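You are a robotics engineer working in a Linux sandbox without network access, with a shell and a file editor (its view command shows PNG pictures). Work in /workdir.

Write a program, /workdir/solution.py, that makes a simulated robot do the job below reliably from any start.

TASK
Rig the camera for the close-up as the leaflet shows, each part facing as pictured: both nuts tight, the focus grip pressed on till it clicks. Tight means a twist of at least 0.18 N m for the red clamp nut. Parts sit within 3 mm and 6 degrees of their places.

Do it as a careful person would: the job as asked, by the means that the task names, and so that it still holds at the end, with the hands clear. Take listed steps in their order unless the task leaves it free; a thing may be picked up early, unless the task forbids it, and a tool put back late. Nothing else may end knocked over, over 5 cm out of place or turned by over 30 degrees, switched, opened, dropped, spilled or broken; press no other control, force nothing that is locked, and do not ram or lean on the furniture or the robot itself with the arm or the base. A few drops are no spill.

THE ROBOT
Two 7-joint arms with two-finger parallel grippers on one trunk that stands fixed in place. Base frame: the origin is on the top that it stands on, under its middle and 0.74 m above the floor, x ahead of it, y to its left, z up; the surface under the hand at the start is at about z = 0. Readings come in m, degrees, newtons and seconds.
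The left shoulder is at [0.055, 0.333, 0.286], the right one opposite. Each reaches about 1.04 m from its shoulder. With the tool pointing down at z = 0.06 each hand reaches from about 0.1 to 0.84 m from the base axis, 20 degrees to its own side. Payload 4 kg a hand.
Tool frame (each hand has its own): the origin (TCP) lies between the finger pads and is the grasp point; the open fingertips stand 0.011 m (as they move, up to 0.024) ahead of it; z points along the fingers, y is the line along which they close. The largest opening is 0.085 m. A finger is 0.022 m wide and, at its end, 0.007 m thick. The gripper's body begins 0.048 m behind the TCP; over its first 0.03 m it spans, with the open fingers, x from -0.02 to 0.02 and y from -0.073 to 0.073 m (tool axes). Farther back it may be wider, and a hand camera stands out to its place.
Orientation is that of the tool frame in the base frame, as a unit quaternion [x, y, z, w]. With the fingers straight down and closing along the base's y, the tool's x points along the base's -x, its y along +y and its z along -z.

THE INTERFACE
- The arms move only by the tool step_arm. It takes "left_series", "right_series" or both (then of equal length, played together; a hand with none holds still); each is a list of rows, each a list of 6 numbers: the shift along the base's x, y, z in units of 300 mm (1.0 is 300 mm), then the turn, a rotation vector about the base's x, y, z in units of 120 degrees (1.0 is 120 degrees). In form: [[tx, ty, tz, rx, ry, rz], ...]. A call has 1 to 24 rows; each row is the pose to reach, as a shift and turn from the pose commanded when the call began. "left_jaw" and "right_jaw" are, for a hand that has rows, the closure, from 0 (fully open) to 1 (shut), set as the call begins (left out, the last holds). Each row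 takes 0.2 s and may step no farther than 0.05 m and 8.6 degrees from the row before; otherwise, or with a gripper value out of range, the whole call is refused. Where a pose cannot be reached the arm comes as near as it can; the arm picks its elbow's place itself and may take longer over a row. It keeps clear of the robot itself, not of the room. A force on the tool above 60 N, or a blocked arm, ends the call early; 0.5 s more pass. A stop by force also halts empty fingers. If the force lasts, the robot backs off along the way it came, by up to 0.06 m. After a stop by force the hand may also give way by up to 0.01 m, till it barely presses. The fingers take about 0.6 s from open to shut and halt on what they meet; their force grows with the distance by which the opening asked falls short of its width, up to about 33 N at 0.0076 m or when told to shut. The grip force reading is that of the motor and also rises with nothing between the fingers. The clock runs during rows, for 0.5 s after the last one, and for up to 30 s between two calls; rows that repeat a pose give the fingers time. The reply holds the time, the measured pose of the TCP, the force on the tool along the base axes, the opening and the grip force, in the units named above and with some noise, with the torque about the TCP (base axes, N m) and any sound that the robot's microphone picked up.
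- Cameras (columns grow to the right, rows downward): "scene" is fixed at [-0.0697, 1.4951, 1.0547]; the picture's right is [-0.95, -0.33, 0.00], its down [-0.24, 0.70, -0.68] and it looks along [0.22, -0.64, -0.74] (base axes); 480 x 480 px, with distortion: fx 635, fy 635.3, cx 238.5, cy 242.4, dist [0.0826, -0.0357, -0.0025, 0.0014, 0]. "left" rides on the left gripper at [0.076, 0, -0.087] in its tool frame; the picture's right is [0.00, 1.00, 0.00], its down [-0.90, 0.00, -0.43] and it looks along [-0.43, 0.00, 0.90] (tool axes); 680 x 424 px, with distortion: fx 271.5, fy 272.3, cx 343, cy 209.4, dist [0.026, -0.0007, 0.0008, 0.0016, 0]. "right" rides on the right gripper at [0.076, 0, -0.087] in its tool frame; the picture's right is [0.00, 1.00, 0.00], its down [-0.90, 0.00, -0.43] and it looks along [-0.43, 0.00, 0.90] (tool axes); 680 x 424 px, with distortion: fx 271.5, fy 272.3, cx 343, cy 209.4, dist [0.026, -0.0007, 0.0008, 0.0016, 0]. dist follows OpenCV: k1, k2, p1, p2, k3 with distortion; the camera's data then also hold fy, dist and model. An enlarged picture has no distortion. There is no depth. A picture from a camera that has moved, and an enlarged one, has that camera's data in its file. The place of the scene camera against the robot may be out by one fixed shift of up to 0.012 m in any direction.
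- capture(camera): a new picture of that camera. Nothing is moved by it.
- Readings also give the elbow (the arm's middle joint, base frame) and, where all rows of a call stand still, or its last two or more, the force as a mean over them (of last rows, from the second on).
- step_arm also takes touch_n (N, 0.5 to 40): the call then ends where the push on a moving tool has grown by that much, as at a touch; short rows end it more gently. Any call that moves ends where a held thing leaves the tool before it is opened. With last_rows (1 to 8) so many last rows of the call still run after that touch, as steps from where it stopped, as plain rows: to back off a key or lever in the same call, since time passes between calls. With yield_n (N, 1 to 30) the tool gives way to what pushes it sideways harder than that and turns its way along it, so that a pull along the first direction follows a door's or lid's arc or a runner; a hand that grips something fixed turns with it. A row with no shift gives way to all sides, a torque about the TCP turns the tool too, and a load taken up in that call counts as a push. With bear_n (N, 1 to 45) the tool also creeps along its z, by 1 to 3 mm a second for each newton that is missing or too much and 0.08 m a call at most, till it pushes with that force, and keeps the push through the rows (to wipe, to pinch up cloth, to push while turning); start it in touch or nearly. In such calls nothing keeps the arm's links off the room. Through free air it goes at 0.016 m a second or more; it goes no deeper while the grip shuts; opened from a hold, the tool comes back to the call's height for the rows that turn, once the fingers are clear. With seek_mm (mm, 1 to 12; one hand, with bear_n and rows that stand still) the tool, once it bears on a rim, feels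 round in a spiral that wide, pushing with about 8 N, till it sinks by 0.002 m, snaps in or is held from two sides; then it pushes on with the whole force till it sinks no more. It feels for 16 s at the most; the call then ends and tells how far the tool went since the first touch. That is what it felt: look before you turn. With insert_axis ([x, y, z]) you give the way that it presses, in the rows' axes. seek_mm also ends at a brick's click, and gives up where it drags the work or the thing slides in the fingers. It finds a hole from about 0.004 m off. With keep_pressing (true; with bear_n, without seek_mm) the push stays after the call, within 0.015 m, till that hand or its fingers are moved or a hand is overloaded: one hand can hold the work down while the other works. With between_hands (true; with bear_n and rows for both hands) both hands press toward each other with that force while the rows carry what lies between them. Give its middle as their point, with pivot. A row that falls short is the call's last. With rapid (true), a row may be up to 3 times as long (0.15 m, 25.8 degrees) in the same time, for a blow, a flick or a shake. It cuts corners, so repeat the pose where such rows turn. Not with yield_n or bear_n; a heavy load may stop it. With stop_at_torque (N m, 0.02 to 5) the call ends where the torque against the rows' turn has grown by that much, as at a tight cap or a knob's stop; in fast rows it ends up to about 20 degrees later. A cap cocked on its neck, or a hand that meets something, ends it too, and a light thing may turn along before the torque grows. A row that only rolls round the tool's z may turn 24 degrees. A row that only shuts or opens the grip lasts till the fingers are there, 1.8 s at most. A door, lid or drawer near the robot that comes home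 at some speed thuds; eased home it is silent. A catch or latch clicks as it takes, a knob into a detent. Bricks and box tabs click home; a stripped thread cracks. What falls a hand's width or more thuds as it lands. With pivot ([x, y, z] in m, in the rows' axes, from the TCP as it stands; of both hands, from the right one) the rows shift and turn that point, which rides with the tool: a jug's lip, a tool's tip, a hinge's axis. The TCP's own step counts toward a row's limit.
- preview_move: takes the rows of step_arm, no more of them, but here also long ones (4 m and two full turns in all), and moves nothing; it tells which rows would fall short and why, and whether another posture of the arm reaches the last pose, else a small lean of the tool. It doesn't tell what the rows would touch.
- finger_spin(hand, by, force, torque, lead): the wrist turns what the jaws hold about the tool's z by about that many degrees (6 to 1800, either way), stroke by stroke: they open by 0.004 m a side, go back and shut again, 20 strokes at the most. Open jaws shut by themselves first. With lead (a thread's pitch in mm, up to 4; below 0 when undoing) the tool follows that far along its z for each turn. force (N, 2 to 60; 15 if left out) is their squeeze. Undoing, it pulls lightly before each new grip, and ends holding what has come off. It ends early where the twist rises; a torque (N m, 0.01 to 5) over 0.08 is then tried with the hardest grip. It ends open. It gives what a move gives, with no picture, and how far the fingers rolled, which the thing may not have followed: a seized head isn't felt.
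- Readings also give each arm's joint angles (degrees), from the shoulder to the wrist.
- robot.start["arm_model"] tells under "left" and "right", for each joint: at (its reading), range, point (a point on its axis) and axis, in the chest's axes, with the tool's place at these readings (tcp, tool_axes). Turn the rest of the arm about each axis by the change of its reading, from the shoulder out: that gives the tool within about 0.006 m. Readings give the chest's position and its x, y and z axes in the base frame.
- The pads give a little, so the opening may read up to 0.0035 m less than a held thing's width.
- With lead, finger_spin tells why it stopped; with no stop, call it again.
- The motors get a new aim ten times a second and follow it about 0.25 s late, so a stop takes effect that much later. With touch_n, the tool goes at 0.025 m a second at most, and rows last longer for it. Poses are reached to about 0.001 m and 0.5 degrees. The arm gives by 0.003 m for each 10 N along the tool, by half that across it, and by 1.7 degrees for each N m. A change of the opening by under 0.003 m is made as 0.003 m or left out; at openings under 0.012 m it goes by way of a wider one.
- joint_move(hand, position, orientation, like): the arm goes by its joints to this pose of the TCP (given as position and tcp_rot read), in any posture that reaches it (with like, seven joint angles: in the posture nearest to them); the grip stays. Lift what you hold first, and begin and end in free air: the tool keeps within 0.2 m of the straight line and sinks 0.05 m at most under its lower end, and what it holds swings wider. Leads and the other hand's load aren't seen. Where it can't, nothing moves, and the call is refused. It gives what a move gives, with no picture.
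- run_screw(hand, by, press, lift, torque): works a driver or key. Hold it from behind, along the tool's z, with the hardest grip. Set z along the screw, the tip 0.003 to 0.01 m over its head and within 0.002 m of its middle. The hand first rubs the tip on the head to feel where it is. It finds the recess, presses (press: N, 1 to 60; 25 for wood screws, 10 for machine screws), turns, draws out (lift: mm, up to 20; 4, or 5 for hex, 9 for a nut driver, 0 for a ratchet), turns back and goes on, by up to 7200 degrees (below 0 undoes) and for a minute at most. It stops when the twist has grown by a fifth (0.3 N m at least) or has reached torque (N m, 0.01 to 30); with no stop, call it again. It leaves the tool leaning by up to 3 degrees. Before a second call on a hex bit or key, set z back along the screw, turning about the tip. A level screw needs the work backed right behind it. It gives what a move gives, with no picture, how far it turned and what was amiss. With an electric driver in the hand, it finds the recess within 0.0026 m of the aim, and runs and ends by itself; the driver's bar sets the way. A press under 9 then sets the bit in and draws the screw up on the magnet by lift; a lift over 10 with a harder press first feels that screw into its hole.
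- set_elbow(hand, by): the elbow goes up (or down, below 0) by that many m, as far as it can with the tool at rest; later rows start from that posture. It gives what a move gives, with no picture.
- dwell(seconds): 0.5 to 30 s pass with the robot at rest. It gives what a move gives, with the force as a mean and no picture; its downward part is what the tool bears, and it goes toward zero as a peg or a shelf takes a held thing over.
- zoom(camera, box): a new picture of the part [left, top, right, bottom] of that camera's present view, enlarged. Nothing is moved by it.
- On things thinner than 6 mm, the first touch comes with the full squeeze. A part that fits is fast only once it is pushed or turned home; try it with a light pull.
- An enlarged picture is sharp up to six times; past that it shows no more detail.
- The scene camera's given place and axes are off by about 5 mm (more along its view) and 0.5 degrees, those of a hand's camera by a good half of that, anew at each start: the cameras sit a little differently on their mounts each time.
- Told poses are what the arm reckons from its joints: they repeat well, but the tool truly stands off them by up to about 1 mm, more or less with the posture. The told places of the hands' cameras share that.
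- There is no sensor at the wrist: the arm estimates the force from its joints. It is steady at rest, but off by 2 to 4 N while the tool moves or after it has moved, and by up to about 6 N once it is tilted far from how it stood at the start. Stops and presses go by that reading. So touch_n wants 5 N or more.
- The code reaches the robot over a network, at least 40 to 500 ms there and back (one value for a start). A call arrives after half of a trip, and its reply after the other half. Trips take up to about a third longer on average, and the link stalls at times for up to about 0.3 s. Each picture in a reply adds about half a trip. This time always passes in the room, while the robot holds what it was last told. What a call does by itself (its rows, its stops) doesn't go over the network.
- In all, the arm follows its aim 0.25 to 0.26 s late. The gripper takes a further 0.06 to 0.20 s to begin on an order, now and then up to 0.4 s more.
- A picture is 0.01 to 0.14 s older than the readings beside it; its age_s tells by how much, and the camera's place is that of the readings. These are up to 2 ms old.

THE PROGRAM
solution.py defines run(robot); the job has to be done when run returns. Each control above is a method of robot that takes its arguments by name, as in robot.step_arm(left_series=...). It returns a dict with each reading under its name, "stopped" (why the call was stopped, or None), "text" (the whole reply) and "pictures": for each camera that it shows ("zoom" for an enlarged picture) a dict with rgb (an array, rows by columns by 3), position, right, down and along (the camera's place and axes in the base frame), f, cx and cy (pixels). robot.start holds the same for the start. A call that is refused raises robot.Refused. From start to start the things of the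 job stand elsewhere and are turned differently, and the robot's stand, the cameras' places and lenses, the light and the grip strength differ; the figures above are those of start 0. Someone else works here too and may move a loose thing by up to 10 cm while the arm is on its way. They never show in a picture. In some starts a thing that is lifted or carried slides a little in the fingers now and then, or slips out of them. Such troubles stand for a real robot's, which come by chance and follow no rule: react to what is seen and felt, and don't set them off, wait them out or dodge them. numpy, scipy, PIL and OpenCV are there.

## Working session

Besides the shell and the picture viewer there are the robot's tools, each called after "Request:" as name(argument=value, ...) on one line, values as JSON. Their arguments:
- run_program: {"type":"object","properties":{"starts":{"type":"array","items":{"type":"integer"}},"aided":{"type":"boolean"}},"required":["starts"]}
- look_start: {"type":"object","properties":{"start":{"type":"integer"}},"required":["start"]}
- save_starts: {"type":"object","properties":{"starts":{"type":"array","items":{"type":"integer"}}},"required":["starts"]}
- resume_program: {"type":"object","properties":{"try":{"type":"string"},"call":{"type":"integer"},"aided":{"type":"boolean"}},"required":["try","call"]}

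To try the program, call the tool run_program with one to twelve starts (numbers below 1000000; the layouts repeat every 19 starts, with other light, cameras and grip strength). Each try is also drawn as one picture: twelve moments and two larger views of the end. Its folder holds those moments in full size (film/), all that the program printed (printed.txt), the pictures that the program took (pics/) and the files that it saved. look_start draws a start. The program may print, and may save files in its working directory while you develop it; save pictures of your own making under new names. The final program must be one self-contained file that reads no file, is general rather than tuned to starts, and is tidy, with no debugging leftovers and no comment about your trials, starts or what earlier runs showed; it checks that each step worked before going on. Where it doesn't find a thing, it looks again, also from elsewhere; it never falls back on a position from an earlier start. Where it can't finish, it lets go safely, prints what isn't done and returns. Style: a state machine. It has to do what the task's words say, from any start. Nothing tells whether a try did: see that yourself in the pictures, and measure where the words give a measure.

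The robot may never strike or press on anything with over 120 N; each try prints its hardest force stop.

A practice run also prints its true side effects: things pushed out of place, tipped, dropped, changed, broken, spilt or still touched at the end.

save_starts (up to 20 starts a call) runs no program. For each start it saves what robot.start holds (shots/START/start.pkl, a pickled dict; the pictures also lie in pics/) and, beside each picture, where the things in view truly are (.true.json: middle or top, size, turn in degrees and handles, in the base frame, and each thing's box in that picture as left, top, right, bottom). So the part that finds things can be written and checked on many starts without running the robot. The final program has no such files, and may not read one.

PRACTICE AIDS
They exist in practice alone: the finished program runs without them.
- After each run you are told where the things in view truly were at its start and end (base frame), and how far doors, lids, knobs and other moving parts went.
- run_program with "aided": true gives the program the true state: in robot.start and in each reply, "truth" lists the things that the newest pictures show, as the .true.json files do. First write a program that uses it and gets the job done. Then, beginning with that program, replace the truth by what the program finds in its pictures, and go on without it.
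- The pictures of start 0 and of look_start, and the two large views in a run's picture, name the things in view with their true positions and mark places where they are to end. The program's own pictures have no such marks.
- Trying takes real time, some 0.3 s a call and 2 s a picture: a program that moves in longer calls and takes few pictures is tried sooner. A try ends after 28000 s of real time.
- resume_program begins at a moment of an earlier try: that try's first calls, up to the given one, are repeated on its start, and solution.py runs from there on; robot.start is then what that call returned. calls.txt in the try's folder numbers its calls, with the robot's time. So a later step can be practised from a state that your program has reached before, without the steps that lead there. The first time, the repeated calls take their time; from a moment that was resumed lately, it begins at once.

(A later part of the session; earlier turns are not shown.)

View /tmp/e1.png

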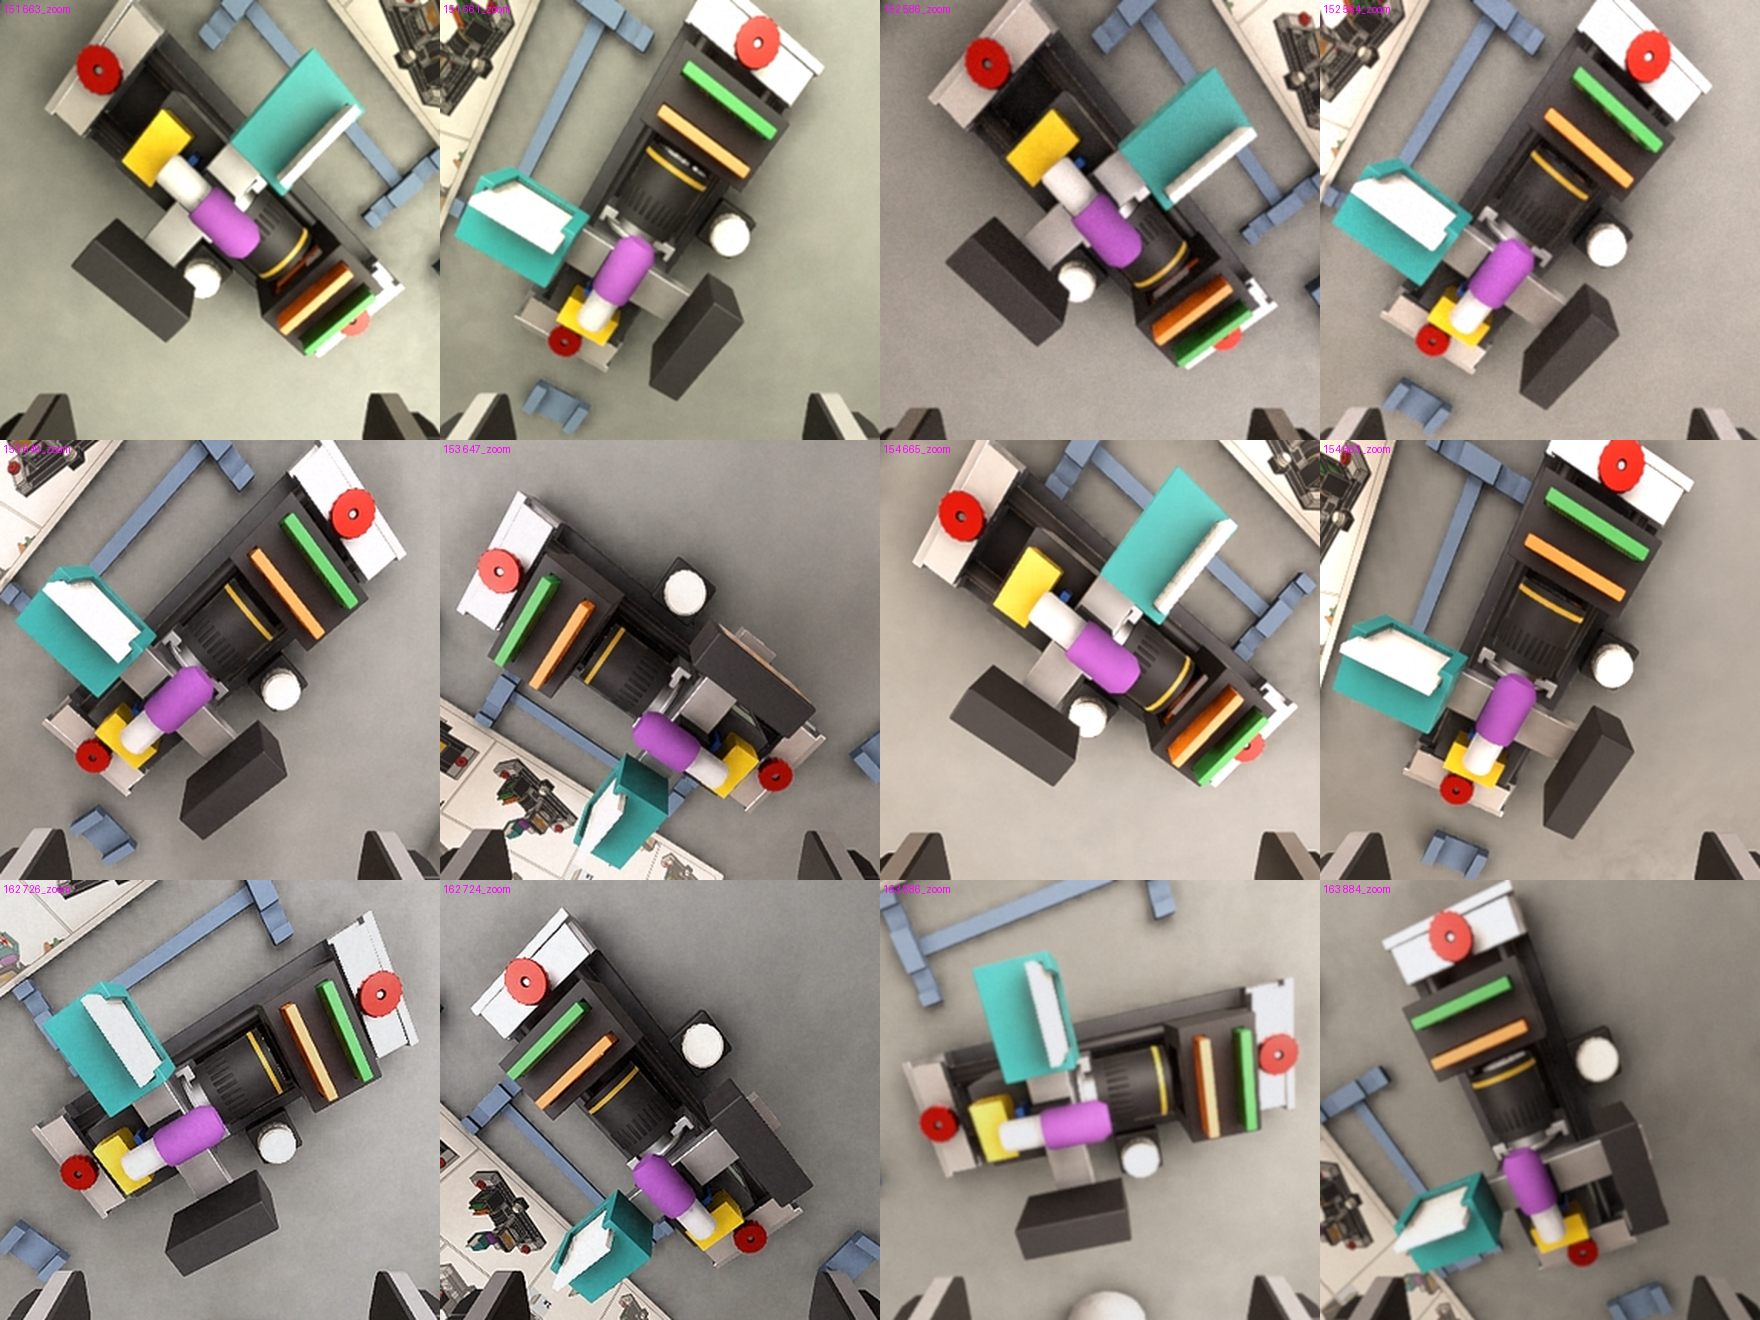

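View /tmp/e2.png

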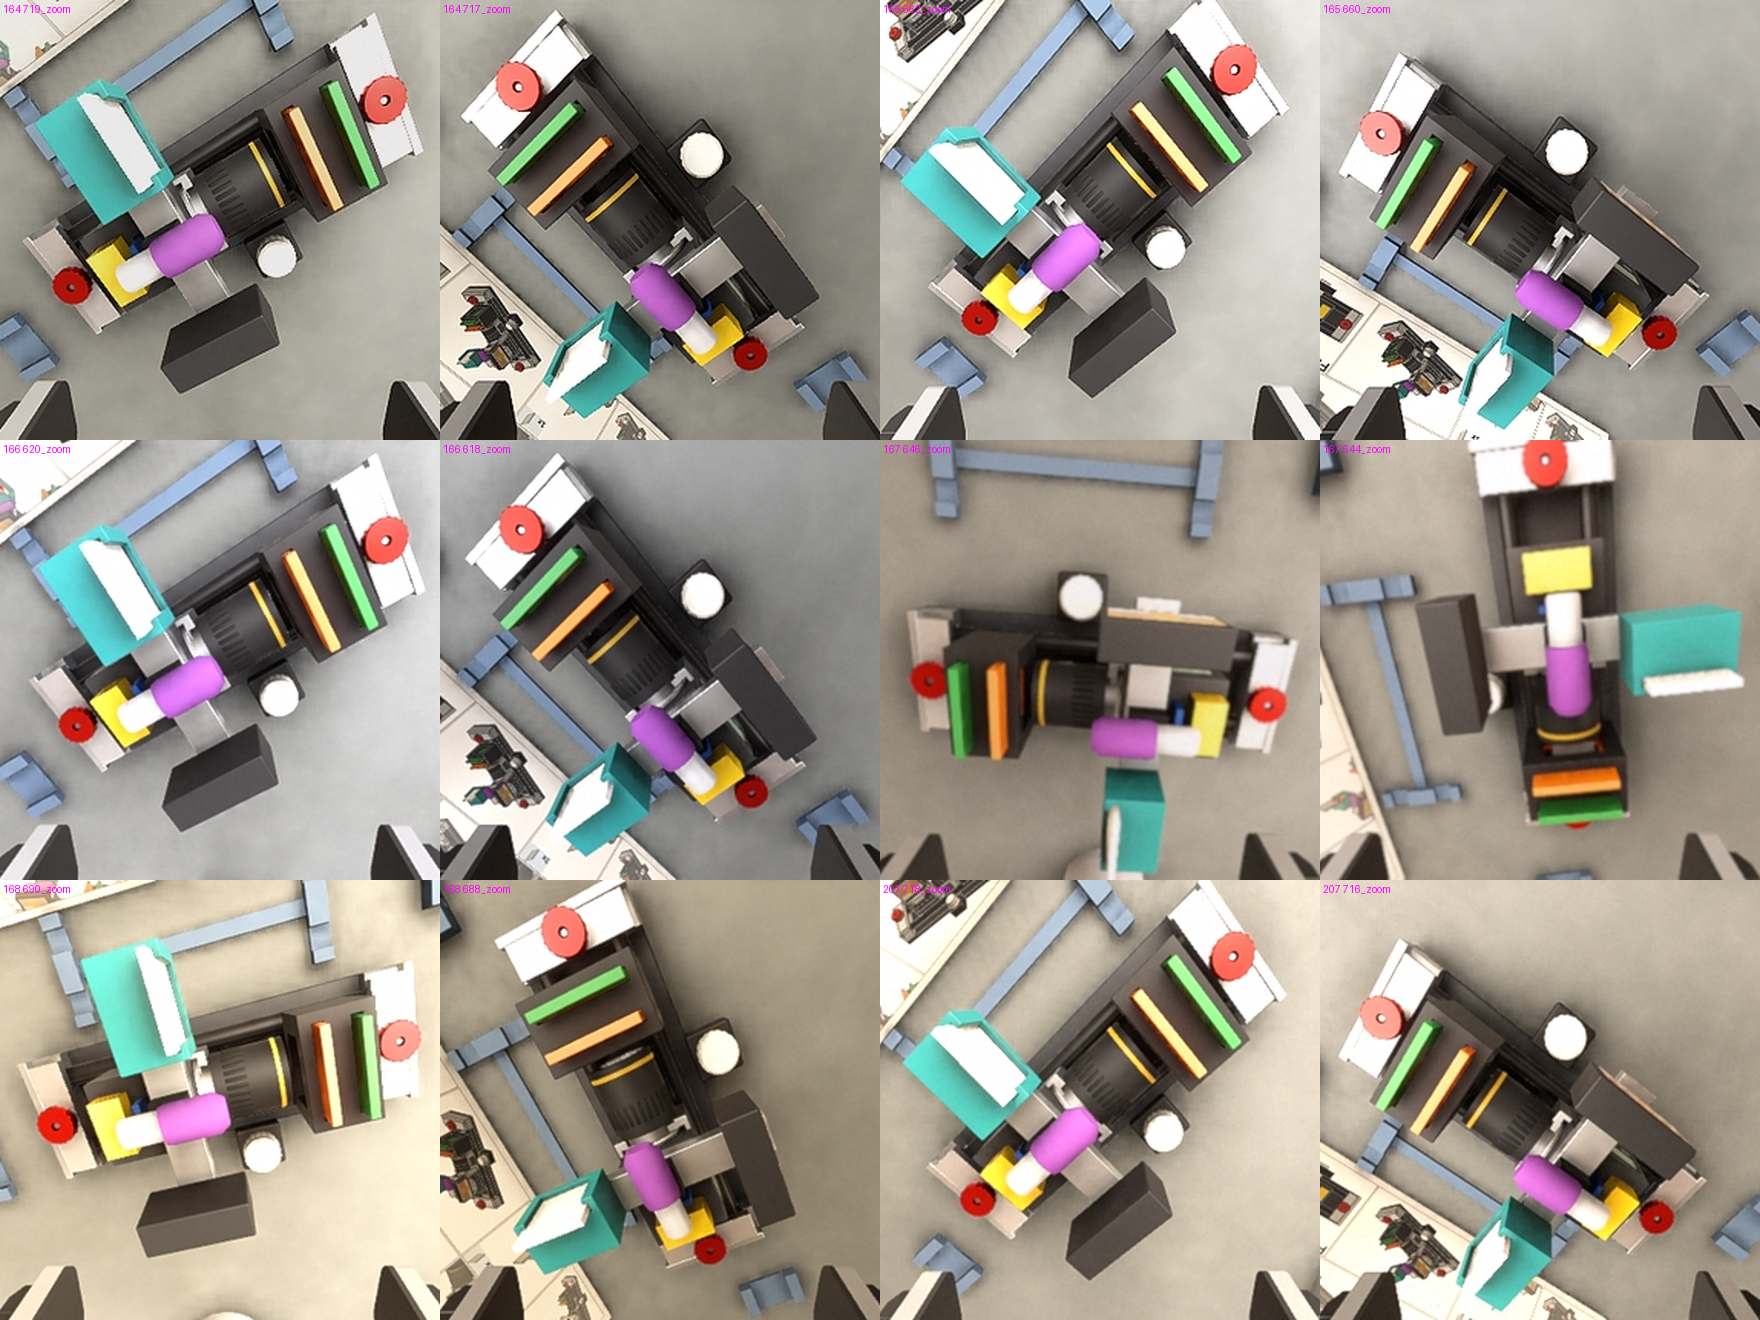

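```bash
cd /workdir && grep -nE -i "click|TIGHT|stop_at_torque|finger_spin" solution.py | head -40; echo ---; grep -nE "open\(|pickle|imread|np\.load|truth|os\.|sys\." solution.py | head; echo ---; python3 -m py_compile solution.py && echo compiles; wc -l solution.py; for d in runs/035_start*; do cmp -s $d/solution.py solution.py && echo -n "same "; done; echo; for d in runs/035_start*; do echo "== $d"; cat $d/printed.txt; done
```

```text
1632:                    tightness = 2 - self.gap(tool, opening, solids, 2 * need * MM) / (need * MM)
1635:                    return Access(opening, way, straight, cost + strain + 0.8 * tightness + 2 * cluttered)
1766:        def tightness(length):
1775:                         key=tightness)
2486:    def tighten(self):
2495:            reply = self.link.call('finger_spin', hand=arm.side, by=angle, torque=NUT_TORQUE, lead=NUT_PITCH)
2504:        raise Setback('the nut does not come tight')
2516:        if 'snap' not in self.link.heard and 'click' not in self.link.heard:
2517:            raise Setback('the focus grip did not click')
2571:        return self.tighten if self.part.kind == 'nut' else self.press
---
---
compiles
2683 solution.py
same same same same same same same same same same same same 
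== runs/035_start151
grasp: the left arm stopped: stopped in row 4 (left hand): the held thing left the tool; the commanded pose is now the measured one
the camera is rigged
== runs/035_start152
the camera is rigged
== runs/035_start153
grasp: the fingers met something on their way to the clamp
carry: the left arm stopped: stopped in row 8 (left hand): the held thing left the tool; the commanded pose is now the measured one
the camera is rigged
== runs/035_start154
the camera is rigged
== runs/035_start162
grasp: the left arm stopped: stopped in row 5 (left hand): the held thing left the tool; the commanded pose is now the measured one
grasp: the fingers did not close on the clamp
inspect: the clamp is not where it was
the camera is rigged
== runs/035_start163
examine: the clamp sits askew
grasp: the fingers did not close on the clamp
the camera is rigged
== runs/035_start164
grasp: the left arm stopped: stopped in row 6 (left hand): the held thing left the tool; the commanded pose is now the measured one
grasp: the fingers did not close on the floodlight
inspect: the floodlight is not where it was
carry: the left arm stopped: stopped in row 2 (left hand): the held thing left the tool; the commanded pose is now the measured one
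the camera is rigged
== runs/035_start165
grasp: the right arm stopped: stopped in row 5 (right hand): the held thing left the tool; the commanded pose is now the measured one
the camera is rigged
== runs/035_start166
grasp: the fingers did not close on the nut
the camera is rigged
== runs/035_start167
the camera is rigged
== runs/035_start168
the camera is rigged
== runs/035_start207
settle: the grip has turned in the hand
the camera is rigged
```

```bash
cd /workdir && sed -n 2484,2522p solution.py; grep -n "^NUT_TORQUE" solution.py
```

```text
    # Fastening

    def tighten(self):
        """Runs the nut down, centring the hand between turns, till the twist has stopped it twice running."""
        self.use(self.move.arm)
        arm, stops, opening = self.arm, 0, 0.042
        tool = raised(self.move.goal @ self.move.grasp.tool, -2.5 * MM)
        self.travel(raised(tool, 0.045), opening)
        self.line(tool, 0.005, touch_n=TOUCH)
        for _ in range(9):
            angle = 120 if stops else 720
            reply = self.link.call('finger_spin', hand=arm.side, by=angle, torque=NUT_TORQUE, lead=NUT_PITCH)
            arm.forget_aim()
            stops = stops + 1 if 'twist' in (reply['stopped'] or '') else 0
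            arm.set_width(opening)
            if stops == 2:
                self.fastenings[self.step] += 1
                self.line(raised(arm.aim, BACK_OFF), 0.015)
                return self.verify
            self.line(tool_pose(tool[:3, 3], yaw_and_lean(arm.tool)[0]), 0.01)
        raise Setback('the nut does not come tight')

    def press(self):
        """Presses the focus grip on with the shut fingertips till it is heard to snap in."""
        self.use(self.move.arm)
        top = raised(self.goal(), self.part.shape.high[2] + fingertip(0))
        tool = tool_pose(top[:3, 3], yaw_and_lean(self.move.goal @ self.move.grasp.tool)[0])
        self.travel(raised(tool, 0.04), 0.0)
        self.line(raised(tool, 0.012), 0.01, touch_n=TOUCH)
        force = PRESS_FORCE + 4 * bool(self.setbacks[self.step])
        self.arm.play(between(self.arm.aim, raised(tool, -0.016), 0.0015), touch_n=force)
        self.line(raised(tool, BACK_OFF - 0.02), 0.012, FULL_OPENING / 2)
        if 'snap' not in self.link.heard and 'click' not in self.link.heard:
            raise Setback('the focus grip did not click')
        self.fastenings[self.step] += 1
        return self.verify

    # Checking

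2122:NUT_TORQUE, NUT_PITCH, PRESS_FORCE = 0.3, 1.0, 36.0
```

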